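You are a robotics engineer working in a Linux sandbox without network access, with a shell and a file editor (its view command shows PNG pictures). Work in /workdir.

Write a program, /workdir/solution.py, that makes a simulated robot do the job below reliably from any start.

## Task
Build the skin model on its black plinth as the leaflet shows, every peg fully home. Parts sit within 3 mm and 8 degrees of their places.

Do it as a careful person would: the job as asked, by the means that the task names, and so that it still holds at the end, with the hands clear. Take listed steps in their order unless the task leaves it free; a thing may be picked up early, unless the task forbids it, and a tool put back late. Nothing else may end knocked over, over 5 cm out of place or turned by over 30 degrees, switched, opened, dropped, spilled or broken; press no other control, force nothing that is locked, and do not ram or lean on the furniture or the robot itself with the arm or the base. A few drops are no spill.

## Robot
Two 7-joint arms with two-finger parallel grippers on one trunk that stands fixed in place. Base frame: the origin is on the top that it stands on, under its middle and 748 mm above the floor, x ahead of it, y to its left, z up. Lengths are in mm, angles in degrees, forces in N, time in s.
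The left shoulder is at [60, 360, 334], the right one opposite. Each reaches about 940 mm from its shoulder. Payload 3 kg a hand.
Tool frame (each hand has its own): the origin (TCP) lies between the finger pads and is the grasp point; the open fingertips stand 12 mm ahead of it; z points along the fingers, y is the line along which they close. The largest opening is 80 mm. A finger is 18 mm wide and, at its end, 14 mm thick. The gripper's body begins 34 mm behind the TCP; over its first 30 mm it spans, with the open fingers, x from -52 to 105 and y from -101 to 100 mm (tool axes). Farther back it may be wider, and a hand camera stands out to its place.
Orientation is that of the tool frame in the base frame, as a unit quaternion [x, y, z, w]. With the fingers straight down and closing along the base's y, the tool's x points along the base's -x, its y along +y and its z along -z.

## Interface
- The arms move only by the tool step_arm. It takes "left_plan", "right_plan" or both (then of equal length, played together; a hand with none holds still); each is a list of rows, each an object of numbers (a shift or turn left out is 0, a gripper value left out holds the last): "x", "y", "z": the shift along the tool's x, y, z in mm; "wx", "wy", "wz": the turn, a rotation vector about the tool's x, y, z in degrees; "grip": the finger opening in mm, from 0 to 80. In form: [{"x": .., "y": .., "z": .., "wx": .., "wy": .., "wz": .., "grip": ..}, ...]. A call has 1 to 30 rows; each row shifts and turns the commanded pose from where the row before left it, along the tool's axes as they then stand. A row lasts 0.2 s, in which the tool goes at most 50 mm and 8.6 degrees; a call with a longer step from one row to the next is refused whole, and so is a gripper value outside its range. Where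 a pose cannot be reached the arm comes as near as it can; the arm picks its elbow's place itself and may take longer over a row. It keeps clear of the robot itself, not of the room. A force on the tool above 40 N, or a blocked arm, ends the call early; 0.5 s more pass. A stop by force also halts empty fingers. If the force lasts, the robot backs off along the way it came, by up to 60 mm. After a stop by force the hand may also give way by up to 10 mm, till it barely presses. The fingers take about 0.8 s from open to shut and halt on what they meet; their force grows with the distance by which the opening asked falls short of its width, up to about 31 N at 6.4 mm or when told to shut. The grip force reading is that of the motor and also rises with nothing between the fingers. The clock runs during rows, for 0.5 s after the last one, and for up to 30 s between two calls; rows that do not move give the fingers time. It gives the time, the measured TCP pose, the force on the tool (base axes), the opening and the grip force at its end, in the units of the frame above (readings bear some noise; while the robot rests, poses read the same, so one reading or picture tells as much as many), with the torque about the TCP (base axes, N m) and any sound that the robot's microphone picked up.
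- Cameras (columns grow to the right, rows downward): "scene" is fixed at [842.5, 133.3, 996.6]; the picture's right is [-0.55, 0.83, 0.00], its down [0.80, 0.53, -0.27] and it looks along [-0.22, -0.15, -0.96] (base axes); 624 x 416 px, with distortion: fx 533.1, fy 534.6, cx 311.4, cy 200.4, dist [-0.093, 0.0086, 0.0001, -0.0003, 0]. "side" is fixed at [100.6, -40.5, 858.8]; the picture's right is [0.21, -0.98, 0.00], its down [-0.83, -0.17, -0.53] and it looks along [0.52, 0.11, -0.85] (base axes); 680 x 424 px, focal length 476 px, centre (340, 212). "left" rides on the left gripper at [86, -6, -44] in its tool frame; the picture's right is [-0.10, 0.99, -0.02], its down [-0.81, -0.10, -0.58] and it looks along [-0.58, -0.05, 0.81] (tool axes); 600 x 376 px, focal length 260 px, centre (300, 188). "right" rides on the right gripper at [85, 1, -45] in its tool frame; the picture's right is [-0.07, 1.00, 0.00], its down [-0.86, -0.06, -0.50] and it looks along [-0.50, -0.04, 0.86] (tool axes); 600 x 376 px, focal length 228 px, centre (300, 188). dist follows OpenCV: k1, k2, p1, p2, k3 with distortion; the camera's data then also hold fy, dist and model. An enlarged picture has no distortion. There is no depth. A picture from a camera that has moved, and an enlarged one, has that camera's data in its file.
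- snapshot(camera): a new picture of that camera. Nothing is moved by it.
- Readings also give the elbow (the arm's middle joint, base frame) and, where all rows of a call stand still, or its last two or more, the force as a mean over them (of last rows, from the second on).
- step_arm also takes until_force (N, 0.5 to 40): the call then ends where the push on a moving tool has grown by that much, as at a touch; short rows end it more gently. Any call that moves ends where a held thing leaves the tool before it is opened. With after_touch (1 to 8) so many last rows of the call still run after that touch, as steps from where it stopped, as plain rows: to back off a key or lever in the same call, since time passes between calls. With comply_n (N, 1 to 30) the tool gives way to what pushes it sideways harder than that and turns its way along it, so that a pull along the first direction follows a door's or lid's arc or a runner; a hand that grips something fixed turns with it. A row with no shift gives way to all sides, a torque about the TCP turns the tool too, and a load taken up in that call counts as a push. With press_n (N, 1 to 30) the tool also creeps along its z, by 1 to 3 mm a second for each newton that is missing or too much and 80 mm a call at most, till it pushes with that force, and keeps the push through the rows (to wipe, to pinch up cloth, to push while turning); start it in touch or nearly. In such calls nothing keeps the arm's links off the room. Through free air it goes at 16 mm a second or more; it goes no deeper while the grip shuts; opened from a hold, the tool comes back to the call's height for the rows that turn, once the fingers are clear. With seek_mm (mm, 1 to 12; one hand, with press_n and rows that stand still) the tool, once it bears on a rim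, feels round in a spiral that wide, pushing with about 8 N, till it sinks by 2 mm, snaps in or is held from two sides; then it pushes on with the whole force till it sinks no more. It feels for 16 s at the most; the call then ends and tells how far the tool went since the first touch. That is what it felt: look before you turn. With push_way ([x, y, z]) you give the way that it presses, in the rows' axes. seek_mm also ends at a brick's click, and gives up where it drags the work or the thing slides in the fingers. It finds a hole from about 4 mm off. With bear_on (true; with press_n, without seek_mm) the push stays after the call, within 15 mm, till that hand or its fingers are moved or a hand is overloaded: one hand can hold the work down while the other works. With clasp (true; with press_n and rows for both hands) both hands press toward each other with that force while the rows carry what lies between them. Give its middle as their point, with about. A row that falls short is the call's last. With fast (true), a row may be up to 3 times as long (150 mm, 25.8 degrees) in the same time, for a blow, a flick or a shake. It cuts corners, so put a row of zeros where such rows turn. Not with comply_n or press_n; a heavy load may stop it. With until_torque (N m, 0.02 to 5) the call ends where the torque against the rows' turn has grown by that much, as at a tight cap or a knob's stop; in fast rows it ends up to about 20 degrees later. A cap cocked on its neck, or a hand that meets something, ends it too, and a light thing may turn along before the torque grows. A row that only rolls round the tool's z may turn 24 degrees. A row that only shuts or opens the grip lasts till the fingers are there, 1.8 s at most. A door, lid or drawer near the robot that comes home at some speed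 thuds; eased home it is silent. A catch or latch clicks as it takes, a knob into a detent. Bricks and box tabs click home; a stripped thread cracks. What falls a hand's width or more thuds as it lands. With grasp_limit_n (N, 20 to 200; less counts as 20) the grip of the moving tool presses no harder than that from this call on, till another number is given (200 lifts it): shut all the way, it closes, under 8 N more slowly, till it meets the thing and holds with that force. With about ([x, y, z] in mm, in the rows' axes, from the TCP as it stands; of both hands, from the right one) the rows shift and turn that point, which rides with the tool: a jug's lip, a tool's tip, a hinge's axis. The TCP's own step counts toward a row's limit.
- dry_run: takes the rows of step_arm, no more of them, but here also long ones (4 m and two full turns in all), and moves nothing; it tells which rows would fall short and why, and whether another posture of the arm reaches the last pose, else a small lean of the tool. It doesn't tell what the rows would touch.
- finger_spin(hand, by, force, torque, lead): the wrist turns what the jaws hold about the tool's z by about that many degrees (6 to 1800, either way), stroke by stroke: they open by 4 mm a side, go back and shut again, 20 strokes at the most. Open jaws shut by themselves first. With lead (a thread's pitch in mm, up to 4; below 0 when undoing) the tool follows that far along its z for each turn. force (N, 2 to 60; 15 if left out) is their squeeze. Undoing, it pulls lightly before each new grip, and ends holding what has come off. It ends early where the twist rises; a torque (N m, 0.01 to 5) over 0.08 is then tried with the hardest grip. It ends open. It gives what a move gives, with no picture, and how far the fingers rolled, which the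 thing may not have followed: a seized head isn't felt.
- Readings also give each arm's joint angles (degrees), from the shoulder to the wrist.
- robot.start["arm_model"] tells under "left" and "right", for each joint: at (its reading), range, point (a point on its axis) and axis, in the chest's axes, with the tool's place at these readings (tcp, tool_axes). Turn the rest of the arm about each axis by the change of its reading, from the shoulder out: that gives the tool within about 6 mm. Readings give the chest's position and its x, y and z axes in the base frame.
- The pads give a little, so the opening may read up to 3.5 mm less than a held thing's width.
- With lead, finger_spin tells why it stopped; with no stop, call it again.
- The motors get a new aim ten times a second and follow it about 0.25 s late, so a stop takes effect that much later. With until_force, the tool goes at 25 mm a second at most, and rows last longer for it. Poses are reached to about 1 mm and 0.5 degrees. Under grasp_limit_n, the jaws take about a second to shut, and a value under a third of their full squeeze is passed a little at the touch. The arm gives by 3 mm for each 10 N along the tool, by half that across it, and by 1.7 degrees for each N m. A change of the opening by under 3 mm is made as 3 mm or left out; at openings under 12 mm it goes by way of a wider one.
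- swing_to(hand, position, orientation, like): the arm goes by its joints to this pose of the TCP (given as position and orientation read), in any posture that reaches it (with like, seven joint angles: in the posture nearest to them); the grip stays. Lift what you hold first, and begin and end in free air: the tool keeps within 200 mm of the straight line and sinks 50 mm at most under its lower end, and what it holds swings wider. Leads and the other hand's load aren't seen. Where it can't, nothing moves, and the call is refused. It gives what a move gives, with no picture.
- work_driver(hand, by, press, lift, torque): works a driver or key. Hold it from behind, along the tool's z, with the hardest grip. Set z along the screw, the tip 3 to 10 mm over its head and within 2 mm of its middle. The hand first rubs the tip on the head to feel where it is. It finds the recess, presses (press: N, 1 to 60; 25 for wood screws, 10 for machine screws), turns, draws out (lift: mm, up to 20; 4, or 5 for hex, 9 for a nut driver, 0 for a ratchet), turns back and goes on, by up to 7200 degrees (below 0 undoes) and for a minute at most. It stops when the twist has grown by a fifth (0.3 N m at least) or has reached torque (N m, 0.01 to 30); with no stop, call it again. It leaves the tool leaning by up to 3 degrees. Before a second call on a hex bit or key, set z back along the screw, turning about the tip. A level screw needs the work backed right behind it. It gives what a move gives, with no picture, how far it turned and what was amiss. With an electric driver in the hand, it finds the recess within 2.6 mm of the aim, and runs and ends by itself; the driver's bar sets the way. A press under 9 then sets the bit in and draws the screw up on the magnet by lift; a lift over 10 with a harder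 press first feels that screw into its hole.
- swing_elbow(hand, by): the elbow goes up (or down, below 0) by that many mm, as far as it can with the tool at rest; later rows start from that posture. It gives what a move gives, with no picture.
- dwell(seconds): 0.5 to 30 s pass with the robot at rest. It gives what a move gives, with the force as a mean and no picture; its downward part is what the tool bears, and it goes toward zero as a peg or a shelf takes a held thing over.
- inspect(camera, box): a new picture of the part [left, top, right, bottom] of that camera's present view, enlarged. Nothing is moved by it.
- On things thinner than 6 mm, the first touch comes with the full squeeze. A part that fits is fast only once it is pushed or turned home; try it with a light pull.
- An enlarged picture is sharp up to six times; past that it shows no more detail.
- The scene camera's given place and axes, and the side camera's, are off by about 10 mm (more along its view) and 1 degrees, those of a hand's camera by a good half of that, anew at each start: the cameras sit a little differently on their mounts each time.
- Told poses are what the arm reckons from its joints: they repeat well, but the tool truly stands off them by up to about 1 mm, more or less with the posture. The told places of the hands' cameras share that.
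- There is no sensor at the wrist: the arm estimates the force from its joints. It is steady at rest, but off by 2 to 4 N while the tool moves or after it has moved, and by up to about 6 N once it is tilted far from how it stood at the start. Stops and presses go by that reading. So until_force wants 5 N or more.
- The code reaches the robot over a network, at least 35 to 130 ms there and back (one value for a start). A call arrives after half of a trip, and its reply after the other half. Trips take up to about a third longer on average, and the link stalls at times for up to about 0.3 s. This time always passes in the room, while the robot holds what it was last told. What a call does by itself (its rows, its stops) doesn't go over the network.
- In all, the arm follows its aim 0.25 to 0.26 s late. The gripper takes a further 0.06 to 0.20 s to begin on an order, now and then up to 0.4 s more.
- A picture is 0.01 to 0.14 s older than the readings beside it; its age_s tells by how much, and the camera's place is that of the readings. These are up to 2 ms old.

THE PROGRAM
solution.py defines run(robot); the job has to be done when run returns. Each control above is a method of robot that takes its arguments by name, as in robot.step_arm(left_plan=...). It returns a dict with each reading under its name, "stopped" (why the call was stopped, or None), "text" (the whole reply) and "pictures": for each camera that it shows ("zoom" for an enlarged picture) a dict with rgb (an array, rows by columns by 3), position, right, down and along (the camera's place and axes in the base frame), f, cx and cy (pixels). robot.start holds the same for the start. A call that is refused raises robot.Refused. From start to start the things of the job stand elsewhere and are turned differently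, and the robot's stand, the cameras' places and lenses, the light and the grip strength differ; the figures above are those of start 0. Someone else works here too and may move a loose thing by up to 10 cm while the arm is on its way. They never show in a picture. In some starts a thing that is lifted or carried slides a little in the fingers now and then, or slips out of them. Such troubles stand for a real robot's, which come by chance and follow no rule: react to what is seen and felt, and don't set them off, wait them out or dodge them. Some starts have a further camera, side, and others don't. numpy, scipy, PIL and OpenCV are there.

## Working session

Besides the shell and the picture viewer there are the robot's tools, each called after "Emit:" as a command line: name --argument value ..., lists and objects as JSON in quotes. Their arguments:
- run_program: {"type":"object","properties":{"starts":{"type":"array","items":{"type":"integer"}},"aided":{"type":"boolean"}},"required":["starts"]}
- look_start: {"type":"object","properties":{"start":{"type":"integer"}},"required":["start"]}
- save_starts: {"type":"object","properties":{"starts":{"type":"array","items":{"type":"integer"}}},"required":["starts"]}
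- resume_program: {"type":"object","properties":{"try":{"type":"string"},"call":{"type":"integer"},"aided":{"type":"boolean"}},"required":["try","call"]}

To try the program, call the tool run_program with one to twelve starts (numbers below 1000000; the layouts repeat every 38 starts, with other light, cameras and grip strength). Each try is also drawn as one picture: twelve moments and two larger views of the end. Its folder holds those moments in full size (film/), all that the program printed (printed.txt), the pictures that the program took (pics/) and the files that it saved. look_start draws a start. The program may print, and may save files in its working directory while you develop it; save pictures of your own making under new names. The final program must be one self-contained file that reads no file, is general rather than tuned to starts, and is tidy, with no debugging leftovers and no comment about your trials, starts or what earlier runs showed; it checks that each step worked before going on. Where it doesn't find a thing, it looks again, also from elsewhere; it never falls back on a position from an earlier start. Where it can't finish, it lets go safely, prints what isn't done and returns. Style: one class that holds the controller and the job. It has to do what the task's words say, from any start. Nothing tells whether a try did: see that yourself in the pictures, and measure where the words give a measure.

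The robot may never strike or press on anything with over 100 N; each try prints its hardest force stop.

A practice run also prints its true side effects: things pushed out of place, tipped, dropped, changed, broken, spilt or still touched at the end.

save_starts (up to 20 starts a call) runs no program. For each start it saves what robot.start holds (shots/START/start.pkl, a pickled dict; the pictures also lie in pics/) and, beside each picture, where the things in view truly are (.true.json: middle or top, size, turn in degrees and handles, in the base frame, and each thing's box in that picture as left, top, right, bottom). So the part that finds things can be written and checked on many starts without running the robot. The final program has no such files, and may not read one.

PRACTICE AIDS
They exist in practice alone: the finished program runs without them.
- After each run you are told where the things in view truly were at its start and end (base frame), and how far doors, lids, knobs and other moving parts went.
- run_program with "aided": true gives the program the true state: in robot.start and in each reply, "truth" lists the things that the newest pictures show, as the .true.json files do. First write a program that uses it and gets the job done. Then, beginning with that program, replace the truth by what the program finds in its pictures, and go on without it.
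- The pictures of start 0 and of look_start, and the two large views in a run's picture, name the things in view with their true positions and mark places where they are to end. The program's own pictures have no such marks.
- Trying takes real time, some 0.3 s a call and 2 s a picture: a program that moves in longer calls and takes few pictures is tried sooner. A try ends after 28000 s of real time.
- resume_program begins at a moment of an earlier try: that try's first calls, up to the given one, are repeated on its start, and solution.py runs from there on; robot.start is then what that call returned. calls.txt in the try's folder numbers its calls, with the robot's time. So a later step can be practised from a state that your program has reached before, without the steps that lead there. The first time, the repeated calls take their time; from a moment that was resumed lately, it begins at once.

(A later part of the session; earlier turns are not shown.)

```bash
cd /workdir && cat src/50_seeing.py src/60_moving.py
```

```text
    # ------------------------------------------------------------ measuring in pictures

    def camera_at(self, hand, tool):
        """The hand's camera as it stands with the tool at this pose."""
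        return Record(**dict(vars(self.cameras[hand]), pose=tool @ self.mounts[hand] @ self.mount_error[hand]))

    def look(self, hand, points=None):
        """Takes a picture: the whole view, or the part of it that shows these points."""
        if points is None:
            picture = self.robot.snapshot(camera=hand)['pictures'][hand]
        else:
            camera = self.camera_at(hand, self.tool(hand))
            pixels = np.clip(project(camera, points)[0], 0, camera.size)
            half = camera.size / 2 * np.clip(((np.ptp(pixels, axis=0) + 20) / camera.size).max(), 1 / 6, 1)
            centre = np.clip((pixels.min(0) + pixels.max(0)) / 2, half, camera.size - half)
            corners = np.r_[centre - half, centre + half].round().astype(int).tolist()
            picture = self.robot.inspect(camera=hand, box=corners)['pictures']['zoom']
        return self.as_view(hand, picture)

    def as_view(self, hand, picture):
        view = read_camera(picture)
        view.pose = view.pose @ self.mount_error[hand]
        view.hand, view.rgb = hand, np.ascontiguousarray(picture['rgb'], np.uint8)
        view.screens = gripper(self.tool(hand), self.gap(hand)) + self.body(OTHER[hand])
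        develop(view, self.white[hand])
        return view

    def rescale(self, scale):
        self.scale = scale
        self.shapes.update({name: scaled(shape, scale) for name, shape in SHAPES.items()})

    def edges_of(self, view, name, span):
        return match_edges(view, name, self.shapes[name], self.poses[name], self.things(name, 'board', 'table'), span)

    def fit(self, views, loose, spans, fixed=(), shake=0.01, calibrate=False):
        """Moves things so that their edges meet those in the views, seeking ever less widely.

        `loose` gives each thing's uncertainty: (mm, degrees), or six values and the frame that they
        hold in.  `fixed` things only steady the views, each of which may be off by `shake` mm.
        With `calibrate`, the cameras' mounts and the kit's scale are fitted as well.
        """
        spreads, axes = [], {}
        for name, spread in loose.items():
            own_frame = np.ndim(spread[1]) == 2
            axes[name] = spread[1] if own_frame else frame(self.middle(name))
            spreads.append(spread[0] if own_frame else np.repeat(spread, 3))
        spreads += [np.repeat([shake, shake / 6], 3)] * len(views)
        spreads += [np.repeat([8, 1] if calibrate else [1e-4, 1e-5], 3)] * 2
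        spreads = np.r_[(np.array(spreads) * np.repeat([1, np.pi / 180], 3)).ravel(), 0.05 if calibrate else 1e-7]
        slots = {key: slice(6 * i, 6 * i + 6) for i, key in enumerate([*loose, *range(len(views)), *HANDS])}
        moved = np.zeros(len(spreads))

        for span in spans:
            rows, matches = [], []
            for (i, view), name in itertools.product(enumerate(views), [*loose, *fixed]):
                match = self.edges_of(view, name, span if name in loose else min(span, 3))
                if match is not None:
                    row = np.zeros((len(match.points), len(spreads)))
                    if name in loose:
                        row[:, slots[name]] = effect(match, axes[name])
                    row[:, slots[i]] = row[:, slots[view.hand]] = -effect(match, view.pose)
                    row[:, -1] = ((match.points - self.poses[name][:3, 3]) * match.across).sum(1)
                    rows.append(row * spreads)
                    matches.append((match.offset, match.strength, np.hypot(0.15, 0.4 * match.pixel)))
            if not rows:
                return
            rows, (offset, strength, noise) = np.vstack(rows), np.hstack(matches)
            noise, step = np.hypot(noise, span / 5), np.zeros(len(spreads))
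            for slack in (3, 2, 1.3, 1.3):
                weight = 0.25 * strength / noise ** 2 / (1 + ((offset - rows @ step) / (slack * noise)) ** 2) ** 2
                step = np.linalg.solve((rows.T * weight) @ rows + np.eye(len(step)), rows.T @ (weight * offset) - moved)
            moved += step
            change = {key: nudged(np.eye(4), (step * spreads)[slot], np.zeros(3)) for key, slot in slots.items()}
            for name in loose:
                self.poses[name] = axes[name] @ change[name] @ inverse(axes[name]) @ self.poses[name]
            for i, view in enumerate(views):
                view.pose = view.pose @ change[view.hand] @ change[i]
            if calibrate:
                self.mount_error = {hand: self.mount_error[hand] @ change[hand] for hand in HANDS}
                self.rescale(self.scale * (1 + step[-1] * spreads[-1]))

    def snap(self, views, name, spread, axes, span):
        """Moves a part to wherever within `span` mm its edges meet the most of those in the views.
        `spread` is its uncertainty along and about the given axes."""
        matches = [match for match in (self.edges_of(view, name, span) for view in views) if match]
        if not matches:
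            return
        spread = np.array(spread) * np.repeat([1, np.pi / 180], 3)
        effects = np.vstack([effect(match, axes) * spread / match.stride[:, None] for match in matches])
        some = self.rng.permutation(len(effects))[:900]
        effects, profiles = effects[some], np.vstack([match.profile for match in matches])[some]
        stride, results = np.median(np.concatenate([match.stride for match in matches])), []
        for start in range(4):
            step = self.rng.normal(size=6) * 0.5 * bool(start)
            for blur in (span / 5, span / 10, 0.6):
                table = ndimage.gaussian_filter1d(profiles, max(blur / stride, 0.8), axis=1, mode='constant')
                for way in np.vstack([np.eye(6), unit(self.rng.normal(size=(8, 6)) ** 3), np.eye(6)]):
                    steps = step + np.outer(np.r_[0, self.rng.normal(size=12) / 6, self.rng.uniform(-2, 2, 24)], way)
                    columns = np.clip(steps @ effects.T + PROFILE + 1.5, 0, 2 * PROFILE + 2).astype(int)
                    merits = table[np.arange(len(table)), columns].sum(1) * (1 - 0.004 * (steps ** 2).sum(1))
                    step = steps[merits.argmax()]
            results.append((merits.max(), step))
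        step = max(results, key=lambda result: result[0])[1] * spread
        self.poses[name] = axes @ nudged(np.eye(4), step, np.zeros(3)) @ inverse(axes) @ self.poses[name]

    def evidence(self, views, name):
        """How many of a thing's edge points the views should show, the share of them that they do
        show, and the share of its surface that has its colour."""
        found, coloured = [[]], [[]]
        for view in views:
            match = self.edges_of(view, name, 1.5)
            if match is not None:
                found.append(match.strength * np.exp(-(match.offset / np.hypot(0.6, 0.7 * match.pixel)) ** 4))
                inner = apply(self.poses[name], self.shapes[name].inner)
                inner = inner[in_sight(view, inner, self.things(name, 'board', 'table'))]
                if len(inner) and name in COLOURS:
                    coloured.append(sample(colour_mask(view, name), project(view, inner)[0]) / 255)
        found, coloured = np.concatenate(found), np.concatenate(coloured)
        return Record(count=len(found), edges=found.sum() / (len(found) + 3), colour=coloured.sum() / (len(coloured) + 1))

    # ------------------------------------------------------------ finding things

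    def find_board(self, views):
        """Balances the colours on the table, finds board and plinth and calibrates on them."""
        bare = box(np.arange(350, 650, 15), np.r_[-600:-380:15, 390:610:15], (0,))
        for hand in HANDS:
            own = [view for view in views if view.hand == hand]
            shades = [sample(view.rgb, project(view, bare)[0])[in_sight(view, bare, [])] for view in own]
            self.white[hand] = np.median(np.vstack(shades), axis=0)
            for view in own:
                develop(view, self.white[hand])
        blue = ndimage.binary_opening(agreement(views, 'board', [3])[0] > 0.45, iterations=2)
        labels, count = ndimage.label(ndimage.binary_dilation(blue, iterations=12))
        if not count:
            raise Setback('the board is not to be seen')
        blue &= labels == np.bincount(labels[blue]).argmax()
        centre, size, yaw = cv2.minAreaRect(grid_points(np.argwhere(blue), 0)[:, :2].astype(np.float32))
        self.rescale(np.clip(max(size) / 660, 0.88, 1.1))
        board = frame((*centre, 3)) @ turn('z', (yaw + 90 * (size[0] < size[1])) % 180)
        self.poses.update(board=board)
        self.fit(views, {'board': ((20, 20, 10, 0.3, 0.3, 3), board)}, (20, 14, 10, 7), calibrate=True)
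        board = self.poses['board']
        self.poses.update(holders=board, plinth=board @ frame((0, -40 * self.scale, 0)))
        self.calibrate(views, ('board', 'holders', 'plinth'), (9, 7, 5, 3, 2, 1))
        if min(self.evidence(views, name).edges for name in ('holders', 'plinth')) < 0.4:
            raise Setback('the plinth is not to be seen')

    def calibrate(self, views, names, spans):
        level = ((5, 5, 5, 0.1, 0.1, 2), self.poses['plinth'])
        loose = {name: level if name in ('board', 'holders', 'plinth') else (3, 3) for name in names}
        self.fit(views, loose, spans, calibrate=True)
        self.poses['table'] = frame((0, 0, self.poses['plinth'][2, 3] + self.shapes['board'].low[2]))

    def find_leaflet(self, views):
        """Finds the leaflet, which leans behind the board, so as to keep clear of it."""
        points = triangulated_features(views) - (0, 0, self.table_height())
        behind = apply(inverse(self.poses['board']), points)[:, 1] > 130
        points = points[behind & (points[:, 0] > 40) & (abs(points[:, 2] - 140) < 125) & (abs(points[:, 1]) < 450)]
        best = (20, None)
        for yaw in np.arange(-35, 35, 0.5):
            x, y, z = apply(turn('z', -yaw), points).T
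            foot = x + z * 150 / 266
            on_sheet = abs(foot - np.median(foot)) < 3 if len(foot) else foot
            if on_sheet.sum() > best[0]:
                place = np.median(foot[on_sheet]), np.percentile(y[on_sheet], (0.5, 99.5)).mean(), self.table_height()
                best = on_sheet.sum(), turn('z', yaw) @ frame(place)
        if best[1] is None:
            raise Setback('the leaflet is not to be seen')
        self.poses['leaflet'] = best[1]

    def map_table(self, views):
        """Marks the table's extent, and the cells on it that are bare."""
        bare = sum(agreement(views, name, [self.table_height() + 3])[0] for name in ('table', 'board')) > 0.55
        labels, _ = ndimage.label(ndimage.binary_closing(ndimage.binary_opening(bare, iterations=3), iterations=5))
        cells = np.argwhere(labels == np.bincount(labels[labels > 0]).argmax())[:, ::-1].astype(np.int32)
        self.table = cv2.fillConvexPoly(np.zeros(bare.shape, np.uint8), cv2.convexHull(cells), 1) > 0
        self.bare = self.table & ndimage.binary_closing(bare, iterations=1)

    def colour_volume(self, views, name):
        """Where over the table the views agree on the part's colour, outside all known things."""
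        heights = np.arange(GRID_ORIGIN[2], 125, CELL)
        volume = agreement(views, name, heights) ** 2
        volume *= ndimage.binary_dilation(self.table, iterations=4)
        cells = np.argwhere(volume > 0.12)
        points = cells[:, ::-1] * CELL + GRID_ORIGIN
        for other in set(self.poses) - {name}:
            shape, local = self.shapes[other], apply(inverse(self.poses[other]), points)
            margin = {'leaflet': 6, 'board': 0, 'table': -1}.get(other, 1.5)
            near = np.flatnonzero(((local > shape.low - 6) & (local < shape.high + 6)).all(1))
            for chunk in np.array_split(near, len(near) // 20000 + 1):
                volume[tuple(cells[chunk[depth_outside(shape, local[chunk]) < margin]].T)] = 0
        return volume

    def guess_by_colour(self, volume, shape, rest):
        """Merits, middles and rotations near `rest` with which the shape would fill the coloured space."""
        probes = np.vstack([shape.inner, shape.halo]) - shape.middle
        signs = np.r_[np.full(len(shape.inner), 1 / len(shape.inner)), np.full(len(shape.halo), -1 / len(shape.halo))]

        def climb(guess, shift, lean, spin):
            steps = self.rng.normal(size=(70, 6)) * np.r_[shift, shift, shift / 2, np.radians([lean, lean, spin])]
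            steps[:, :3] += np.outer(self.rng.normal(size=70) * shift * shape.radius / 30, guess[2][:, shape.size.argmax()])
            steps[0] = 0
            places, rotations = guess[1] + steps[:, :3], Rotation.from_rotvec(steps[:, 3:]).as_matrix() @ guess[2]
            points = probes @ np.swapaxes(rotations, 1, 2) + places[:, None]
            fill = ndimage.map_coordinates(volume, ((points - GRID_ORIGIN) / CELL).T[::-1], order=1).T @ signs
            return fill.max(), places[fill.argmax()], rotations[fill.argmax()]

        *sides, height = np.ptp(apply(rest, shape.corners), axis=0) / CELL
        mass = ndimage.uniform_filter(volume ** 2, (int(height), *[int(max(sides) / 2) + 2] * 2), mode='constant')
        heap = ndimage.gaussian_filter(mass.max(0), max(sides) / 5)
        peaks = np.argwhere((heap == ndimage.maximum_filter(heap, 9)) & (heap > max(0.02 * heap.max(), 1e-4)))
        for y, x in sorted(peaks, key=lambda cell: -heap[tuple(cell)])[:10]:
            level = np.average(np.arange(len(volume)), weights=mass[:, y, x] ** 2 + 1e-12)
            place = np.array([x, y, level]) * CELL + GRID_ORIGIN
            starts = [climb((0, place, (turn('z', yaw) @ rest)[:3, :3]), max(sides) / 6 + 2, 3, 8) for yaw in range(0, 360, 20)]
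            for guess in sorted(starts, key=lambda g: -g[0])[:3]:
                for size in (6, 5, 4, 4, 3, 3, 2, 2, 1.5, 1):
                    guess = climb(guess, size, *[min(size * 70 / shape.radius, 10)] * 2)
                yield guess

    def guess_by_outline(self, views, volume, rest):
        """The same for the nerve ending, whose colour hardly differs from the table's."""
        bulb = NERVE_OUTLINE[NERVE_OUTLINE[:, 1].argmax(), 0] * self.scale
        places = np.argwhere(volume > 0.5)[:, ::-1] * CELL + GRID_ORIGIN
        lying = rest[2, 2] < 0.5
        places = places[abs(places[:, 2] - self.table_height() - (17 if lying else 50)) < 19]
        for yaw in range(0, 360, 15 if lying else 360):
            rotation = (turn('z', yaw) @ rest)[:3, :3]
            some = places[self.rng.random(len(places)) < (0.4 if lying else 1)]
            merits = outline_match(views, NERVE_OUTLINE * self.scale - (bulb, 0), some, rotation[:, 2])
            for i in np.argsort(-merits)[:20 if lying else 300]:
                yield merits[i], some[i] + rotation @ (self.shapes['nerve'].middle - (0, 0, bulb)), rotation

    def likely_poses(self, views, name):
        """Distinct poses that a part may have: those in the holes that take it, then a few for each way it can rest."""
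        seats = [self.seat(name), *self.holder_seats(name)]
        yield [self.poses[seat.host] @ seat.pose for seat in seats if self.is_built(seat.host)]
        shape, volume = self.shapes[name], self.colour_volume(views, name)
        for rest in PARTS[name].rests:
            guesses = self.guess_by_outline(views, volume, rest) if name == 'nerve' else self.guess_by_colour(volume, shape, rest)
            guesses, poses = sorted(guesses, key=lambda guess: -guess[0]), []
            for merit, place, rotation in guesses:
                pose = frame(place, rotation) @ frame(-shape.middle)
                apart = (depth_outside(shape, apply(inverse(other) @ pose, shape.corners)).max() for other in poses)
                if merit > 0.4 * guesses[0][0] and len(poses) < 8 and min(apart, default=99) > 3 + shape.radius / 8:
                    poses.append(pose)
            yield poses

    def credibility(self, views, name):
        """How well the views bear out a part's pose, from 0 to 1."""
        seen = self.evidence(views, name)
        return seen.edges * min(1, seen.colour + 0.35) * min(1, seen.count / 80)

    def trails_on(self, views, name):
        """How clearly a part's colour goes on past its ends, as that of a lead would, from 0 to 1."""
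        shape, offsets = self.shapes[name], [np.arange(-6, 7, 1.5)] * 3
        offsets[shape.size.argmax()] = np.array([-1, 1]) * (shape.size.max() / 2 + 12)
        points = apply(self.poses[name], shape.middle + box(*offsets))
        seen = [in_sight(view, points, self.things()) for view in views]
        coloured = [sample(colour_mask(view, name), project(view, points)[0]) / 255 for view in views]
        return (np.multiply(seen, coloured).sum(0) / (np.sum(seen, axis=0) + 0.5)).max() ** 2

    def could_rest(self, name):
        """Whether a part's pose lets it lie on something, without sinking in or standing on its tip."""
        pose, others = self.poses[name], self.things(name, 'leaflet')
        inner = apply(pose, self.shapes[name].inner)
        buried = sum(depth_outside(other, apply(inverse(place), inner)) < -1.5 for other, place in others)
        on_tip = pose[2, 2] < -0.9 and bool(PARTS[name].spares)
        sunk = np.mean(buried > 0) > 0.6 or height_range(self.thing(name))[0] < self.table_height() - 4
        return clearance(self.thing(name), others) < 4 and not sunk and not on_tip

    def pin_down(self, views, name):
        """Fits a part whose pose is known only roughly."""
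        shape, size = self.shapes[name], self.shapes[name].size
        spread = np.r_[2 + size / 14, np.minimum(700 / np.sqrt(size @ size - size ** 2), 14)]
        for span in (spread[:3].max() + 3, 6):
            self.snap(views, name, spread, self.poses[name] @ frame(shape.middle), span)
        self.fit(views, {name: (3, 5)}, (2, 1.5, 1))

    def turn_right_way(self, views, name):
        """Of the poses that give a part nearly the same outline, takes the one whose details show."""
        centre, found = frame((0, 0, PARTS[name].height * self.scale / 2)), self.poses[name]
        options = []
        for flip in [None] + PARTS[name].flips:
            if flip is not None:
                self.poses[name] = squared(found, centre[:3, 3]) @ centre @ flip @ inverse(centre)
                self.pin_down(views, name)
            seen = self.evidence(views, name)
            options.append((self.could_rest(name), (seen.edges - 0.45) * seen.count, self.poses[name]))
        self.poses[name] = max(options, key=lambda option: option[:2])[2]

    def detect(self, views, name):
        """Seeks a part anywhere in the views; tells whether it was found."""
        best = (0.4, None)
        for guesses in self.likely_poses(views, name):
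            fitted = []
            for guess in guesses:
                self.poses[name] = guess
                self.pin_down(views, name)
                fitted.append((self.credibility(views, name), self.poses[name]))
            for merit, pose in sorted(fitted, key=lambda option: -option[0])[:3]:
                if merit > max(0.25, best[0] - 0.2):
                    self.poses[name] = pose
                    self.turn_right_way(views, name)
                    merit = self.credibility(views, name) * (1 - 0.5 * self.trails_on(views, name))
                    option = merit * self.could_rest(name), self.poses[name]
                    best = max(best, option, key=lambda option: option[0])
            if best[0] > 0.7:
                break
        self.poses.pop(name, None)
        if best[1] is not None:
            self.poses[name] = best[1]
        return name in self.poses

    # ------------------------------------------------------------ moving

    def command(self, control, **arguments):
        """Runs one control and keeps its readings; tells whether it ran to its end."""
        try:
            reply = control(**arguments)
        except self.robot.Refused as refusal:
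            raise Setback(f'a move was refused: {refusal}') from refusal
        self.state.update(reply)
        if self.load:
            name, hand = self.load.name, self.load.hand
            self.poses[name] = self.tool(hand) @ self.load.pose
            if self.gap(hand) < 1.5 or 'left the tool' in (reply['stopped'] or ''):
                self.load = None
                del self.poses[name]
                raise Setback(f'the {PARTS[name].title} slipped out of the fingers')
        return not reply['stopped']

    def play(self, hand, rows, **options):
        return all(self.command(self.robot.step_arm, **{hand + '_plan': rows[i:i + 30]}, **options)
                   for i in range(0, len(rows), 30))

    def set_grip(self, hand, opening):
        if abs(self.gap(hand) - opening) > 2:
            self.play(hand, [{'grip': float(opening)}])

    def move(self, hand, *targets, pace=40, **options):
        """Moves the tool in straight lines through the targets; tells whether nothing stopped it."""
        poses = [self.tool(hand)]
        for target in targets:
            poses += between(poses[-1], target, pace)
        steps = [inverse(a) @ b for a, b in zip(poses, poses[1:])]
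        steps = [np.r_[step[:3, 3], np.degrees(rotation_between(UPRIGHT, step))].tolist() for step in steps]
        return self.play(hand, [dict(zip(('x', 'y', 'z', 'wx', 'wy', 'wz'), step)) for step in steps], **options)

    def go(self, hand, *targets, **options):
        """A move that has to arrive."""
        if not self.move(hand, *targets, **options):
            raise Setback(f'the {hand} hand met something on its way')
        distance, angle = separation(self.tool(hand), targets[-1])
        if distance > 12 or angle > 5:
            raise Setback(f'the {hand} hand fell short of its aim')

    def settle(self, hand, target):
        """Closes in on a pose near by until it is met exactly."""
        self.go(hand, target, until_force=12)
        for _ in range(5):
            distance, angle = separation(self.tool(hand), raised(target, 0.7 * (self.tool(hand) - target)[2, 3]))
            if distance < 0.4 and angle < 0.25:
                break
            tool = self.tool(hand)
            self.move(hand, nudged(tool, 0.65 * np.r_[(target - tool)[:3, 3], rotation_between(tool, target)], tool[:3, 3]))

    def overhead(self, tool, height=SWING_HEIGHT):
        """The pose lifted until all of the gripper is that high over the table."""
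        floor = self.table_height() if 'table' in self.poses else 0
        return raised(tool, max(0, floor + height - height_range(gripper(tool, 80))[0]))

    def rise(self, hand):
        """Takes a hand straight up, and then aside if the other arm is in its way."""
        target = self.overhead(self.tool(hand))
        if target[2, 3] > self.tool(hand)[2, 3] + 15:
            self.move(hand, raised(self.tool(hand), 5), raised(self.tool(hand), 15), target)
        if target[2, 3] > self.tool(hand)[2, 3] + 15:
            away = unit((self.tool(hand) - self.tool(OTHER[hand]))[:3, 3] * (1, 1, 0))
            self.go(hand, frame(50 * away) @ target, until_force=10)

    def swing(self, hand, tool, joints=None):
        """Takes an empty hand, high over everything, to above this pose."""
        self.rise(hand)
        tool, arm = self.overhead(tool), self.arms[hand]
        if max(separation(self.tool(hand), tool)) > 3:
            like = postures(arm, [tool]) if joints is None else reach(arm, [tool], [joints])
            if not self.command(self.robot.swing_to, hand=hand, position=tool[:3, 3].tolist(), like=like[0][0].tolist(),
                                orientation=Rotation.from_matrix(tool[:3, :3]).as_quat().tolist()):
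                raise Setback(f'the {hand} arm was stopped in a swing')

    def park(self, hand):
        self.swing(hand, frame(np.multiply(PARKING, (1, SIDE[hand], 1))) @ fingers_down(0))
        self.set_grip(hand, 80)

    def lower(self, hand, target):
        """Goes straight down: briskly over all things, then feeling its way."""
        top = self.overhead(target, 150)
        if target[2, 3] + 5 < top[2, 3] < self.tool(hand)[2, 3]:
            self.go(hand, top, pace=30)
        self.go(hand, target, until_force=10)

    def carry(self, target):
        """Lifts the load and takes it, clear over all that is on the way, to the tool's target."""
        hand, others, routes = self.load.hand, self.things(self.load.name), []

        def is_clear(tool):
            bodies = gripper(tool, self.gap(hand)) + [(self.shapes[self.load.name], tool @ self.load.pose)]
            return clearance(bodies, others, CARRY_ROOM) >= CARRY_ROOM

        for long_way in (False, True):
            poses = [self.tool(hand)] + between(self.tool(hand), target, 22, long_way)
            heights = [pose[2, 3] + next(h for h in itertools.count(0, 8) if is_clear(raised(pose, h))) for pose in poses]
            heights = np.minimum(np.maximum.accumulate(heights), np.maximum.accumulate(heights[::-1])[::-1])
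            poses = [raised(pose, h - pose[2, 3]) for pose, h in zip(poses, ndimage.maximum_filter1d(heights, 3))]
            joints, least = [self.joints(hand)], 99
            for pose in poses:
                joints, margin = reach(self.arms[hand], [pose], joints, 10)
                least = min(least, margin[0])
            routes.append((least, poses))
            if least > 3:
                break
        route = max(routes, key=lambda option: option[0])[1]
        self.go(hand, route[0], pace=12)
        self.go(hand, *route[1:])
        if route[-1][2, 3] > target[2, 3] + 1:
            self.go(hand, target, until_force=10)
```

```bash
cd /workdir && cat src/70_planning.py
```

```text
    # ------------------------------------------------------------ planning

    def crowding(self, tool, width, world, loose):
        """Rates the room for the open gripper: a cost, the opening and the loose parts in its way."""
        options = []
        palm_room = {name: clearance([(PALM, tool)], [(self.shapes[name], pose)], 25) for name, pose in world.items()}
        for spare in (16, 8):
            option = Record(tool=tool, opening=width + spare, cost=(16 - spare) / 12, in_way=set())
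            fingers = gripper(tool, option.opening)[1:]
            for name, pose in world.items():
                finger_room = clearance(fingers, [(self.shapes[name], pose)], 8)
                if finger_room > 1.2 and palm_room[name] > 4:
                    option.cost += 2.5 * (1 / finger_room - 1 / 8) * (name not in ('table', 'board'))
                    option.cost += 16 * (1 / palm_room[name] - 1 / 25)
                else:
                    option.cost += 10 if name in loose else np.inf
                    option.in_way.add(name)
            options.append(option)
            if option.cost < 0.7:
                break
        return min(options, key=lambda option: option.cost)

    def stations(self, tools, width, world, loose):
        """Those of the tool poses that a hand can take up, each with its hand, posture and cost."""
        options = [self.crowding(tool, width, world, loose) for tool in tools]
        options = [Record(**vars(option), index=i) for i, option in enumerate(options) if option.cost < np.inf]
        things, stations = [(self.shapes[name], pose) for name, pose in world.items()], []
        for hand in HANDS if options else ():
            arm = self.arms[hand]
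            joints, margins = postures(arm, [option.tool for option in options])
            margins = np.minimum(margins, reach(arm, [self.overhead(option.tool) for option in options], joints, 12)[1])
            for option, posture, margin in zip(options, joints, margins):
                if margin > 6 and clearance(limb(arm, posture)[3:], things, 10) >= 10:
                    strain = max(0, 15 / margin - 0.6) + max(0, -SIDE[hand] * option.tool[1, 3]) / 400
                    stations.append(Record(**dict(vars(option), cost=option.cost + strain), hand=hand, joints=posture))
        return stations

    def exact_grips(self, name, pose):
        """Ways to take a part by one of its holds."""
        part, lying = PARTS[name], abs(pose[2, 2]) < 0.8
        if part.round and lying:
            pose = pose @ turn('z', np.degrees(np.arctan2(pose[2, 1], pose[2, 0])))
        twins = [pose @ twin for twin in part.twins]
        if name == 'oil':
            twins += [twin @ frame((0, 0, part.height * self.scale)) @ turn('x', 180) for twin in twins]
        for (roll, x, z, width), pitch in itertools.product(part.holds, PITCHES):
            grip = frame(np.multiply((x, 0, z), self.scale)) @ fingers_down(roll, pitch)
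            level = [twin for twin in twins if abs((twin @ grip)[2, 1]) < (0.2 if part.round else 0.5)]
            level = [twin for twin in level if (twin @ grip)[2, 2] < -0.55]
            by_stud = z - 12 > part.height
            most = 1.5 if by_stud else 13 if lying else min(9, part.height - z + 7)
            for lift in [abs(pitch) / 10] if by_stud else (0, 3, 6, 9, 11, 13):
                if level and lift <= most:
                    tools = [raised(twin @ grip, lift) for twin in level]
                    cost = abs(x) / 15 + abs(pitch) / 18 + lift / 5 + (width != part.holds[0][3]) + 3 * by_stud
                    yield Record(cost=cost, width=width * self.scale, slack=0, twins=level, tools=tools,
                                 grip=inverse(level[0]) @ tools[0], shallow=by_stud or lying and lift > 7)

    def rough_grips(self, name, pose):
        """Ways to take a part from above, however it is rolled, if only to lay it down elsewhere."""
        shape, size = self.shapes[name], self.shapes[name].size
        for share, sense, lift in itertools.product((0, -0.1, 0.1, -0.2, 0.2, -0.35, 0.35), (1, -1), (0, 3, 6)):
            along = sense * pose[:3, size.argmax()]
            across = unit(np.cross(along, (0, 0, 1)))
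            tool = frame(apply(pose, shape.middle) + share * size.max() * along, np.c_[along, across, np.cross(along, across)])
            section = (apply(pose, shape.skin) - tool[:3, 3]) @ tool[:3, :3]
            low, high = np.percentile(section[abs(section[:, 0]) < 9], (0, 100), axis=0)
            depth = min(high[2] - low[2] - 1.5, 20) - lift
            if abs(along[2]) < 0.7 and depth > 2 + lift and abs(share) * size.max() < 60:
                tool = tool @ frame((0, (low[1] + high[1]) / 2, low[2] + depth - 12))
                yield Record(cost=3 + 6 * abs(share) + lift / 3, width=high[1] - low[1], slack=20, twins=[pose], tools=[tool],
                             grip=inverse(squared(pose, shape.middle, tool[:3, 2])) @ tool, shallow=depth < 7 and not lift)

    def grips(self, name, pose, rough):
        """Ways to hold a part that lies at this pose, the plainest first.  Each has a cost, the width between the
        fingers and its `slack`, the tool's pose on the part, and the part's twin poses with the tool's for each."""
        ways = [*self.exact_grips(name, pose), *(self.rough_grips(name, pose) if rough else ())]
        ways = [way for way in ways if clearance([(PALM, way.tools[0])], [(self.shapes[name], pose)], 3) >= 3]
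        return sorted(ways, key=lambda way: way.cost)

    def plan(self, name, seat, world, loose):
        """The best way to take a part from where it lies in this world to the seat, or None."""
        goals = [world[seat.host] @ seat.pose @ twin for twin in PARTS[name].twins]
        others = {other: pose for other, pose in world.items() if other != name}
        arriving = [(self.shapes[name], raised(goals[0], height)) for height in (0, 15, 30)]
        on_seat = {other for other in loose if other in others and clearance(arriving, [(self.shapes[other], others[other])]) < 2}
        best = Record(cost=np.inf)
        for way in self.grips(name, world[name], rough=not seat.entry and world[name][2, 2] < 0.98):
            if way.cost + 0.8 > best.cost or name in LAYERS and seat.entry and way.cost > 4.5:
                break
            picks = [pick for pick in self.stations(way.tools, way.width, others, loose) if way.cost + pick.cost < best.cost]
            if not picks:
                continue
            places = self.stations([goal @ way.grip for goal in goals], way.width, others, loose)
            for pick, place in itertools.product(picks, places):
                cost = way.cost + pick.cost + place.cost + abs(pick.joints - place.joints).max() / 250
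                if pick.hand == place.hand and cost < best.cost:
                    best = Record(cost=cost, name=name, pick=pick, place=place, way=way, handover=None,
                                  pose=way.twins[pick.index], in_way=pick.in_way | place.in_way | on_seat,
                                  seat=Record(**dict(vars(seat), pose=seat.pose @ PARTS[name].twins[place.index])))
        return best if best.cost < np.inf else None

    def rehearse(self, world):
        """Goes through the rest of the job in thought; yields each part that would have to be moved first."""
        world, loose = dict(world), self.unbuilt()
        while loose:
            name = loose.pop(0)
            seat = self.seat(name)
            if name in world:
                plan = self.plan(name, seat, world, loose)
                yield from sorted(plan.in_way) if plan else [name]
            world[name] = world[seat.host] @ seat.pose

    def table_seats(self, name, pose):
        """Free places on the table, well away from the plinth, for a part that lies as at this pose."""
        shape, board = self.shapes[name], self.poses['board']
        attitude = frame(rotation=squared(pose, shape.middle)[:3, :3]) @ frame(-shape.middle)
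        low, high = np.percentile(apply(attitude, shape.corners), (0, 100), axis=0)
        sole = box(*(np.arange(a - 10, b + 11, 4) for a, b in zip(low[:2], high[:2])), (0,))
        others, seats = self.things(name, 'board', 'table'), []
        free = self.bare & ndimage.binary_erosion(self.table, iterations=8)
        for x, y, yaw in self.rng.uniform((300, -520, 0), (700, 520, 360), (9000, 3)):
            place = frame((x, y, self.table_height() - low[2])) @ turn('z', yaw)
            cells = ((apply(place, sole) - GRID_ORIGIN) / CELL).T[1::-1]
            spots, edge = apply(inverse(board) @ place, sole)[:, :2], self.shapes['board'].high[:2]
            on_board = (abs(spots) < edge).all(1)
            if spots[:, 1].min() > -edge[1] and ndimage.map_coordinates(free, cells, order=0).all() and on_board.all() == on_board.any():
                place = raised(place, -self.shapes['board'].low[2] * on_board[0]) @ attitude
                room = clearance([(shape, place)], others, 50)
                tall = clearance([(shape, place)], self.thing('plinth') + self.thing('leaflet'), 170)
                if room > 15 and tall > 40:
                    distance, angle = separation(pose, place)
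                    distance += separation(self.poses['plinth'], place)[0]
                    seats.append((distance + angle * (name in LAYERS) - 4 * room - 5 * tall, place))
        taken = []
        for _, place in sorted(seats, key=lambda option: option[0]):
            if len(taken) < 24 and all(max(separation(place, other)) > 30 for other in taken):
                taken.append(place)
                yield Record(host='table', pose=inverse(self.poses['table']) @ place, entry=0)

    def spare_seats(self, name):
        """Places where a part can wait, the handiest first."""
        part, pose = PARTS[name], self.poses[name]
        yield from self.holder_seats(name)
        if not part.spares:
            yield from self.table_seats(name, frame(self.middle(name)) @ turn('z', np.degrees(np.arctan2(pose[1, 0], pose[0, 0]))))
        if name not in LAYERS and abs(pose[2, 2]) < 0.7:
            yield from self.table_seats(name, pose)

    def meeting(self, name, grips):
        """Where both hands can hold a layer at once by these grips: each one's tool pose and posture, or None."""
        things, y = self.things(name), self.middle(name)[1]
        places = [frame((500, np.clip(y, -side, side), self.table_height() + 100)) @ turn('z', yaw) @ turn('x', roll)
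                  for side in (200, 80) for yaw in range(0, 360, 30) for roll in (45, -45, 90, -90)]
        options = []
        for place in places:
            if all((place @ grip)[2, 2] < 0.05 for grip in grips.values()):
                bodies = [(PALM, grip @ frame((0, 0, back))) for grip in grips.values() for back in (0, -HANDOVER_ROOM)]
                while clearance([(shape, place @ pose) for shape, pose in bodies + [(self.shapes[name], UPRIGHT)]], things, 40) < 40:
                    place = raised(place, 15)
                stands, least = {}, 99
                for hand, grip in grips.items():
                    joints, margin = postures(self.arms[hand], [place @ grip])
                    away = place @ grip @ frame((0, 0, -HANDOVER_ROOM))
                    least = min(least, margin[0], *reach(self.arms[hand], [away, self.overhead(away)], [joints[0]] * 2)[1])
                    stands[hand] = Record(tool=place @ grip, joints=joints[0], limb=limb(self.arms[hand], joints[0]))
                left, right = (stands[hand].limb for hand in HANDS)
                if least > 10 and clearance(left, right, 70) >= 70 and clearance(left + right, things, 20) >= 20:
                    options.append((min(least, 30) - place[2, 3] / 10, stands))
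        return max(options, key=lambda option: option[0])[1] if options else None

    def plan_handover(self, name, seat):
        """A way to set a fallen layer upright at the seat by passing it from hand to hand, or None."""
        others, loose = {other: pose for other, pose in self.poses.items() if other != name}, self.unbuilt()
        ends = []
        for pose, rough in (self.poses[name], True), (self.poses[seat.host] @ seat.pose, False):
            ways = [way for way in self.grips(name, pose, rough) if way.grip[0, 3] * np.sign(way.grip[0, 0]) > 25]
            ends.append([(way, stand) for way in ways for stand in self.stations(way.tools, way.width, others, loose)])
        pairs = sorted(itertools.product(*ends), key=lambda pair: sum(way.cost + stand.cost for way, stand in pair))
        pairs = (((way, pick), (second, place)) for (way, pick), (second, place) in pairs
                 if pick.hand != place.hand and clearance([(PALM, way.grip)], [(PALM, second.grip)], 35) >= 35)
        for (way, pick), (second, place) in itertools.islice(pairs, 12):
            stands = self.meeting(name, {pick.hand: way.grip, place.hand: second.grip})
            if stands:
                return Record(name=name, seat=seat, pose=self.poses[name], way=way, pick=pick, place=place,
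                              handover=Record(way=second, stands=stands), in_way=pick.in_way | place.in_way)
        return None

    def plan_aside(self, name):
        """A way to move a part to where it hinders nothing and can be taken when its turn comes."""
        fallen, fallback = name in LAYERS and self.poses[name][2, 2] < 0.7, None
        for seat in self.spare_seats(name):
            plan = self.plan_handover(name, seat) if fallen else self.plan(name, seat, self.poses, self.unbuilt())
            if plan and (not plan.in_way or not fallback):
                if name not in self.rehearse(dict(self.poses, **{name: self.poses[seat.host] @ seat.pose})):
                    if not plan.in_way:
                        return plan
                    fallback = plan
        return fallback

    def vantages(self, hand, points, names):
        """Poses and postures, best first, from which a free hand sees how the named things meet
        at these points, and from another side than the other hand does."""
        arm, worker = self.arms[hand], self.body(OTHER[hand])
        target, size = points.mean(0), np.ptp(points, axis=0) / 2 + 1
        x, y, _ = self.camera_at(OTHER[hand], self.tool(OTHER[hand])).pose[:3, 3] - target

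        def is_free(posture):
            own = gripper(forward(arm, posture)[0][0], 80) + limb(arm, posture)
            return clearance(own, worker, 55) >= 55 and clearance(own, self.things(), 30) >= 30

        tools, merits = [], []
        for bearing, elevation, distance, pitch in itertools.product(range(0, 360, 15), (20, 32, 46), (300, 380), (0, -15, -30)):
            ray = (turn('z', bearing) @ turn('y', -elevation))[:3, 0]
            tools.append(frame(target + distance * ray) @ fingers_down(bearing + 180, pitch) @ frame(-self.mounts[hand][:3, 3]))
            framed = project(self.camera_at(hand, tools[-1]), points)[2].mean()
            merits.append(1.5 * abs(np.sin(np.radians(bearing) - np.arctan2(y, x))) + framed - elevation / 200 - distance / 1000)
        joints, margins = postures(arm, tools)
        merits, options = np.array(merits) + np.minimum(margins, 25) / 100, []
        for i in np.argsort(-merits):
            if margins[i] > 8 and len(options) < 30 and is_free(joints[i]):
                camera, shares = self.camera_at(hand, tools[i]), []
                for name in names:
                    camera.screens = []
                    edges = visible_edges(camera, self.shapes[name], self.poses[name], [])[0]
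                    edges = edges[(abs(edges - target) < size).all(1)]
                    camera.screens = gripper(tools[i], 80) + worker
                    shares.append(in_sight(camera, edges, self.things(name)).sum() / (len(edges) + 1))
                options.append((merits[i] + min(shares) + np.mean(shares), i))
        for _, i in sorted(options, reverse=True):
            high, margin = reach(arm, [self.overhead(tools[i])], [joints[i]])
            path = np.vstack([np.linspace(self.joints(hand), high[0], 10), np.linspace(high[0], joints[i], 4)])
            if margin[0] > 4 and all(map(is_free, path)):
                yield tools[i], joints[i]
```

```bash
cd /workdir && cat src/80_job.py; cat debug.py; cat build.sh; cat /tmp/x.py; cat d.sh; cat ed.py
```

```text
    # ------------------------------------------------------------ the steps of the job

    def survey(self):
        """Looks over the whole table, each time from slightly other places, and locates every part."""
        first, views = 'leaflet' not in self.poses, []
        for hand in HANDS:
            for place, yaw, pitch in SURVEY:
                eye = (place + self.rng.uniform(-20, 20, 3)) * (1, SIDE[hand], 1)
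                yaw = yaw * SIDE[hand] + self.rng.uniform(-8, 8)
                self.swing(hand, frame(eye) @ fingers_down(yaw, pitch) @ frame(-self.mounts[hand][:3, 3]))
                views.append(self.look(hand))
            self.park(hand)
        if first:
            self.find_board(views)
            self.find_leaflet(views)
        else:
            self.fit(views, {}, (2, 1), ('board', 'holders', 'plinth'), shake=0.6)
        self.map_table(views)
        for name in PARTS:
            if name in self.poses and not self.is_still_there(views, name):
                del self.poses[name]
        for name in 2 * SEARCH_ORDER:       # a part shows better once those that hide it are known
            if name not in self.poses:
                self.detect(views, name)
        if first:
            self.calibrate(views, [name for name in self.poses if name in SHAPES], (1.5, 1))

    def is_still_there(self, views, name):
        """Whether the views show a part where it is thought to be."""
        pose = self.poses[name]
        self.fit(views, {name: (2, 2)}, (3, 2, 1))
        shift = np.linalg.norm(self.middle(name) - apply(pose, self.shapes[name].middle))
        credibility, self.poses[name] = self.credibility(views, name), pose
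        return credibility > (0.25 if self.is_built(name) else 0.4) and shift < 3

    def check_surroundings(self, hand):
        """Makes sure that no loose part near the hand has been moved."""
        views = [self.look(hand)]
        for name in set(self.unbuilt()) & set(self.poses):
            near = np.linalg.norm(self.middle(name)[:2] - self.tool(hand)[:2, 3]) < 130 + self.shapes[name].radius
            seen = self.evidence(views, name)
            if near and seen.count > 60 and seen.edges < 0.35 and seen.colour < 0.15:
                raise Setback(f'the {PARTS[name].title} is no longer where it was')

    def bounds(self, name, margin):
        shape = self.shapes[name]
        return apply(self.poses[name], box(*zip(shape.low - margin, shape.high + margin)))

    def locate_closely(self, hand, name, views):
        """Adds a close picture to the views and refines from them where a loose part lies."""
        views.append(self.look(hand, self.bounds(name, 10)))
        self.fit(views, {name: ((3, 3, 0.7, 1.5, 1.5, 3), frame(self.middle(name)))}, (4, 3, 2, 1))
        if self.credibility(views[-1:], name) < 0.35:
            del self.poses[name]
            raise Setback(f'the {PARTS[name].title} is no longer where it was')

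    def pick(self, plan):
        name, hand, views = plan.name, plan.pick.hand, []
        self.poses[name], grip = plan.pose, inverse(plan.pose) @ plan.pick.tool
        self.park(OTHER[hand])
        self.swing(hand, plan.pick.tool, plan.pick.joints)
        self.locate_closely(hand, name, views)
        self.check_surroundings(hand)
        self.set_grip(hand, plan.pick.opening)
        hover = height_range(self.thing(name))[1] - self.table_height() + 20
        self.lower(hand, self.overhead(self.poses[name] @ grip, hover))
        self.locate_closely(hand, name, views)
        tool = self.poses[name] @ grip
        self.settle(hand, self.overhead(tool, hover - 10))
        if not self.move(hand, raised(tool, 4), *between(raised(tool, 4), raised(tool, -7 * plan.way.shallow), 1.5), until_force=7):
            if self.tool(hand)[2, 3] > tool[2, 3] + 3:
                raise Setback(f'the fingers met something beside the {PARTS[name].title}')
            self.move(hand, raised(self.tool(hand), 1))
        if self.evidence([self.look(hand, self.bounds(name, 10))], name).edges < 0.25:
            raise Setback(f'the {PARTS[name].title} does not lie between the fingers')
        self.grasp(hand, name, plan.way, self.poses[name])

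    def grasp(self, hand, name, way, origin):
        """Shuts the fingers on a part; `origin` is where it is to be put if the step is given up."""
        self.set_grip(hand, 0)
        if not max(way.width - way.slack - 4.5, 2) < self.gap(hand) < way.width + 3:
            self.set_grip(hand, way.width + 12)
            raise Setback(f'the fingers did not close on the {PARTS[name].title}')
        self.load = Record(name=name, hand=hand, pose=inverse(self.tool(hand)) @ self.poses[name], origin=origin)

    def hand_over(self, plan):
        """Passes the load to the other hand."""
        name, giver, taker, way = plan.name, plan.pick.hand, plan.place.hand, plan.handover.way
        stand, back = plan.handover.stands[taker], frame((0, 0, -HANDOVER_ROOM))
        self.carry(plan.handover.stands[giver].tool)
        self.set_grip(taker, way.width + 24)
        self.swing(taker, stand.tool @ back, stand.joints)
        self.lower(taker, stand.tool @ back)
        self.measure(name, plan.seat, self.bounds(name, 10))
        tool = self.poses[name] @ way.grip
        try:
            self.go(taker, tool @ back, tool, until_force=8)
            self.grasp(taker, name, way, self.poses[plan.seat.host] @ plan.seat.pose)
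        finally:
            free = OTHER[self.load.hand] if self.load else taker
            self.set_grip(free, 80)
            self.go(free, self.tool(free) @ back, pace=10)
        self.park(giver)

    def watch(self, hand, points, names):
        """Brings the free hand to where it sees the work."""
        for tool, joints in itertools.islice(self.vantages(hand, points, names), 4):
            try:
                self.swing(hand, tool, joints)
                return self.lower(hand, tool)
            except Setback:
                if not self.load:
                    raise
        raise Setback('the free hand finds no view of the work')

    def joint_bounds(self, name, seat):
        """Corners of the space in which a part meets its seat."""
        shape, goal = self.shapes[name], self.poses[seat.host] @ seat.pose
        top = (inverse(goal) @ self.poses[name])[2, 3] + min(shape.high[2], 60)
        return apply(goal, box(*zip(shape.low[:2] - 15, shape.high[:2] + 15), (-12, max(top, seat.entry + 20))))

    def measure(self, name, seat, points):
        """Measures with both cameras how a part, held or not, stands to its host."""
        views = [self.look(hand, points) for hand in HANDS]
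        steady = [other for other in ('plinth', 'holders', *LAYERS) if other != name and self.is_built(other)]
        loose = {'follicle': ((0.3, 0.3, 0.3, 2, 2, 0.01), self.poses['follicle'])} if seat.host == 'follicle' else {}
        self.fit(views, loose, (3, 2), steady, shake=1.2)
        axes = self.tool(self.load.hand) if self.load else self.poses[name]
        spread = (4, 1, 4, 1.5, 7, 1.5) if self.load else (1, 1, 2, 2, 2, 1)
        for span in (12, 5) if self.load else (5,):
            self.snap(views, name, spread, axes, span)
        self.fit(views, dict(loose, **{name: (spread, axes)}), (2, 1.2, 0.8), steady, shake=0.6)
        if self.credibility(views, name) < 0.35:
            raise Setback(f'the {PARTS[name].title} does not show where it should be')
        if self.load:
            self.load.pose = inverse(axes) @ self.poses[name]

    def tool_over(self, seat, height, behind=0):
        """The tool's pose that has the load in line with its seat, this high over it."""
        goal = self.poses[seat.host] @ frame((0, behind, height)) @ seat.pose
        return goal @ inverse(self.load.pose)

    def insert(self, plan):
        """Carries the load to its seat and pushes it home."""
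        name, hand, seat = plan.name, plan.place.hand, plan.seat
        self.carry(self.tool_over(seat, seat.entry + CARRY_ROOM + 1, (CARRY_ROOM + 2) * (name in LAYERS[1:])))
        self.watch(OTHER[hand], self.joint_bounds(name, seat), (name, seat.host))
        for force in (10, 16, 24):
            self.measure(name, seat, self.joint_bounds(name, seat))
            self.go(hand, self.tool_over(seat, seat.entry + 12), self.tool_over(seat, seat.entry + 6), until_force=10)
            self.measure(name, seat, self.joint_bounds(name, seat))
            self.settle(hand, self.tool_over(seat, seat.entry + 2.5))
            self.move(hand, self.tool_over(seat, -force), pace=2, until_force=force)
            self.measure(name, seat, np.vstack([self.joint_bounds(name, seat), self.bounds(name, 0)]))
            if self.is_seated(name, seat):
                return
            self.go(hand, raised(self.tool(hand), self.tool_over(seat, seat.entry + 14)[2, 3] - self.tool(hand)[2, 3]), pace=6)
        raise Setback(f'the {PARTS[name].title} does not go home')

    def set_down(self, tool):
        """Carries the load to over this pose of the tool and lowers it until it rests."""
        self.carry(raised(tool, CARRY_ROOM + 1))
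        self.move(self.load.hand, raised(tool, -8), pace=2, until_force=7)

    def release(self, opening):
        hand, self.load = self.load.hand, None
        self.set_grip(hand, opening)

    def transfer(self, plan):
        """Takes a part to its seat, lets go and checks that it stays there."""
        name, hand, seat = plan.name, plan.place.hand, plan.seat
        self.pick(plan)
        if plan.handover:
            self.hand_over(plan)
        if seat.entry:
            self.insert(plan)
        else:
            self.set_down(plan.place.tool)
        self.release(plan.place.opening)
        clear = self.overhead(self.tool(hand), height_range(self.thing(name))[1] - self.table_height() + 20)
        self.go(hand, clear, pace=10)
        if seat.entry:
            self.measure(name, seat, np.vstack([self.joint_bounds(name, seat), self.bounds(name, 0)]))
            if not self.is_seated(name, seat):
                raise Setback(f'the {PARTS[name].title} did not stay home')
            if name in LAYERS:      # its pegs fix a layer more exactly than the pictures do
                self.poses[name] = self.poses[seat.host] @ seat.pose
            self.park(OTHER[hand])
        else:
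            self.locate_closely(hand, name, [])

    def set_aside(self, name, waiting=()):
        """Moves a part out of the way, and before it any that keep the hand from it."""
        plan = self.plan_aside(name)
        if plan and plan.in_way and not plan.in_way & set(waiting):
            for other in sorted(plan.in_way):
                self.set_aside(other, (name, *waiting))
            plan = self.plan_aside(name)
        if not plan or plan.in_way:
            raise Setback(f'there is no room to take hold of the {PARTS[name].title}')
        self.transfer(plan)

    def assemble(self):
        """Makes room for all that is still to be built, then builds it in order."""
        for _ in PARTS:
            hindrance = next(self.rehearse(self.poses), None)
            if not hindrance:
                break
            self.set_aside(hindrance)
        for name in self.unbuilt():
            if name not in self.poses:
                raise Setback(f'the {PARTS[name].title} is not to be seen')
            plan = self.plan(name, self.seat(name), self.poses, [])
            if not plan:
                raise Setback(f'there is no room to fit the {PARTS[name].title}')
            self.transfer(plan)

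    def let_go(self):
        """Puts back whatever is held and takes both hands away."""
        with contextlib.suppress(Setback):
            if self.load:
                self.set_down(self.load.origin @ inverse(self.load.pose))
        self.load = None
        for hand in HANDS:
            if self.state[hand + '_finger_force'] > 3:
                self.set_grip(hand, min(self.gap(hand) + 12, 80))
        for hand in HANDS[::-1]:
            with contextlib.suppress(Setback):      # one arm may have to wait for the other to leave
                self.park(hand)
        for hand in HANDS[::-1]:
            self.park(hand)

    def build(self):
        for _ in range(ROUNDS):
            try:
                self.let_go()
                self.survey()
                if not self.unbuilt():
                    print('The skin model is built.')
                    return
                self.assemble()
            except Setback as setback:
                print(f'Looking again, as {setback}.')
        with contextlib.suppress(Setback):
            self.let_go()
        print('Not fitted:', ', '.join(PARTS[name].title for name in self.unbuilt()) or 'nothing')


def run(robot):
    SkinModelBuilder(robot).build()


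import time as _time, pickle as _pickle, copy as _copy, traceback as _tb
np.set_printoptions(precision=1, suppress=True, linewidth=200)
def _d(a, b):
    o = inverse(a) @ b
    return np.r_[o[:3, 3], np.degrees(rotation_between(UPRIGHT, o))]
class Debug(SkinModelBuilder):
    def __init__(s, r):
        s.t0 = _time.time(); s.f = open('dbg.txt', 'w'); s.meta = []; s.marks = []; s.ncall = 0
        super().__init__(r)
        _pickle.dump({k: v for k, v in r.start.items() if k != 'pictures'}, open('start.pkl', 'wb'))
    def log(s, *a): print('%4d %4d #%d' % (_time.time() - s.t0, s.state['time'], len(s.meta)), *a, file=s.f, flush=True)
    def mem(s): return _copy.deepcopy({k: v for k, v in vars(s).items() if k not in ('robot', 'f', 'meta', 'marks', 'shapes', 'state', 'arms', 'table', 'bare')} | {'state': {k: v for k, v in s.state.items() if k.startswith(('left', 'right', 'time'))}})
    def as_view(s, hand, p):
        s.meta.append((hand, {k: v for k, v in p.items() if k != 'rgb'}, s.mem()))
        return super().as_view(hand, p)
    def command(s, control, **k):
        def c(**k):
            r = control(**k); h = k.get('hand') or ('left' if 'left_plan' in k else 'right')
            if r['stopped']: s.log('   stop', h, r['stopped'][:75], np.array(r[h + '_position']), np.array(r[h + '_ft_force']))
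            return r
        return super().command(c, **k)
    def survey(s, *a):
        s.log('survey'); super().survey(*a); s.log('surveyed; missing', [n for n in PARTS if n not in s.poses], 'unbuilt', s.unbuilt())
        s.marks.append(('survey', len(s.meta), s.mem(), s.table, s.bare))
    def detect(s, views, n):
        r = super().detect(views, n); s.log('   detect', n, *([s.middle(n), 'up %.2f' % s.poses[n][2, 2], 'cred %.2f' % s.credibility(views, n)] if n in s.poses else ['NONE'])); return r
    def is_still_there(s, views, n):
        r = super().is_still_there(views, n); c = s.credibility(views, n)
        if not r or c < .5: s.log('   still', n, r, '%.2f' % c)
        return r
    def transfer(s, p):
        g = inverse(p.pose) @ p.pick.tool
        s.log('PLAN %s->%s %s c%.1f x%.0f z%.0f p%.0f o%.0f/%.0f' % (p.name, p.seat.host, p.pick.hand[0] + '>' * bool(p.handover) + 'R' * bool(p.way.slack), getattr(p, 'cost', 0), g[0, 3], g[2, 3], np.degrees(np.arccos(np.clip(-g[2, 2], -1, 1))), p.pick.opening, p.place.opening), s.middle(p.name))
        super().transfer(p)
    def locate_closely(s, hand, n, views):
        a = s.poses[n]; super().locate_closely(hand, n, views); s.log('   close', _d(a, s.poses[n]), '%.2f' % s.credibility(views[-1:], n))
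    def credibility(s, views, n):
        s.cred = super().credibility(views, n); return s.cred
    def grasp(s, hand, n, way, o):
        try: super().grasp(hand, n, way, o)
        finally: s.log('   grasp', s.shut, '%.1f' % way.width, 'ev %.2f' % s.ev.edges, s.ev.count)
    def set_grip(s, hand, o):
        super().set_grip(hand, o)
        if o == 0: s.shut = s.gap(hand)
    def evidence(s, *a):
        s.ev = super().evidence(*a); return s.ev
    def watch(s, hand, *a):
        super().watch(hand, *a); s.log('   watch', s.tool(hand)[:3, 3], 'gap', s.gap(OTHER[hand]))
    def measure(s, n, seat, *a):
        p = s.poses[n]
        try: return super().measure(n, seat, *a)
        finally: s.log('   meas', _d(p, s.poses[n]), 'seat', _d(s.poses[seat.host] @ seat.pose, s.poses[n]), '%.2f' % s.cred)
_si = Setback.__init__
def run(robot):
    b = Debug(robot)
    Setback.__init__ = lambda e, *a: (b.log('SETBACK', *a), _si(e, *a))[1]
    try: b.build()
    except Exception: b.log(_tb.format_exc()); print(_tb.format_exc()[-600:])
    finally:
        b.log('end'); _pickle.dump((b.meta, b.marks), open('meta.pkl', 'wb'))
#!/bin/bash
cd /workdir && cat src/*.py > core.py && python3 -c "import core" && cat core.py debug.py $1 > solution.py
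ROUNDS=8
#!/bin/bash
grep -v "detect.*cred 0.[6-9]" runs/$1/dbg.txt | sed -E 's/stopped in row ([0-9]+) \([a-z]+ hand\): /r\1 /; s/the force on the tool changed by as much as[a-z ]*/touch /; s/ +/ /g; s/\[ /[/g; s/ \]/]/g; s/-0\.([] ])/0\1/g; s/([0-9])\.([] ])/\1\2/g; s/([-[ ])0\./\1./g; s/unbuilt .(.[a-z]*.).*/next \1/; s/^ ?[0-9]+ [0-9]+ //' | cut -c1-140
import glob
def rep(a,b,cnt=1):
    hits=[(f,open(f).read()) for f in sorted(glob.glob('/workdir/src/*.py'))]
    n=sum(s.count(a) for f,s in hits)
    assert n==cnt or (cnt is None and n), (n,a)
    for f,s in hits:
        if a in s: open(f,'w').write(s.replace(a,b))
def sub(a,b,new):
    "replace from marker a up to marker b (None: end of file)"
    hits=[(f,open(f).read()) for f in sorted(glob.glob('/workdir/src/*.py'))]; hits=[(f,s) for f,s in hits if a in s]
    assert len(hits)==1 and hits[0][1].count(a)==1,(len(hits),a)
    f,s=hits[0]; i=s.index(a); j=s.index(b,i+1) if b else len(s); open(f,'w').write(s[:i]+new+s[j:])
```

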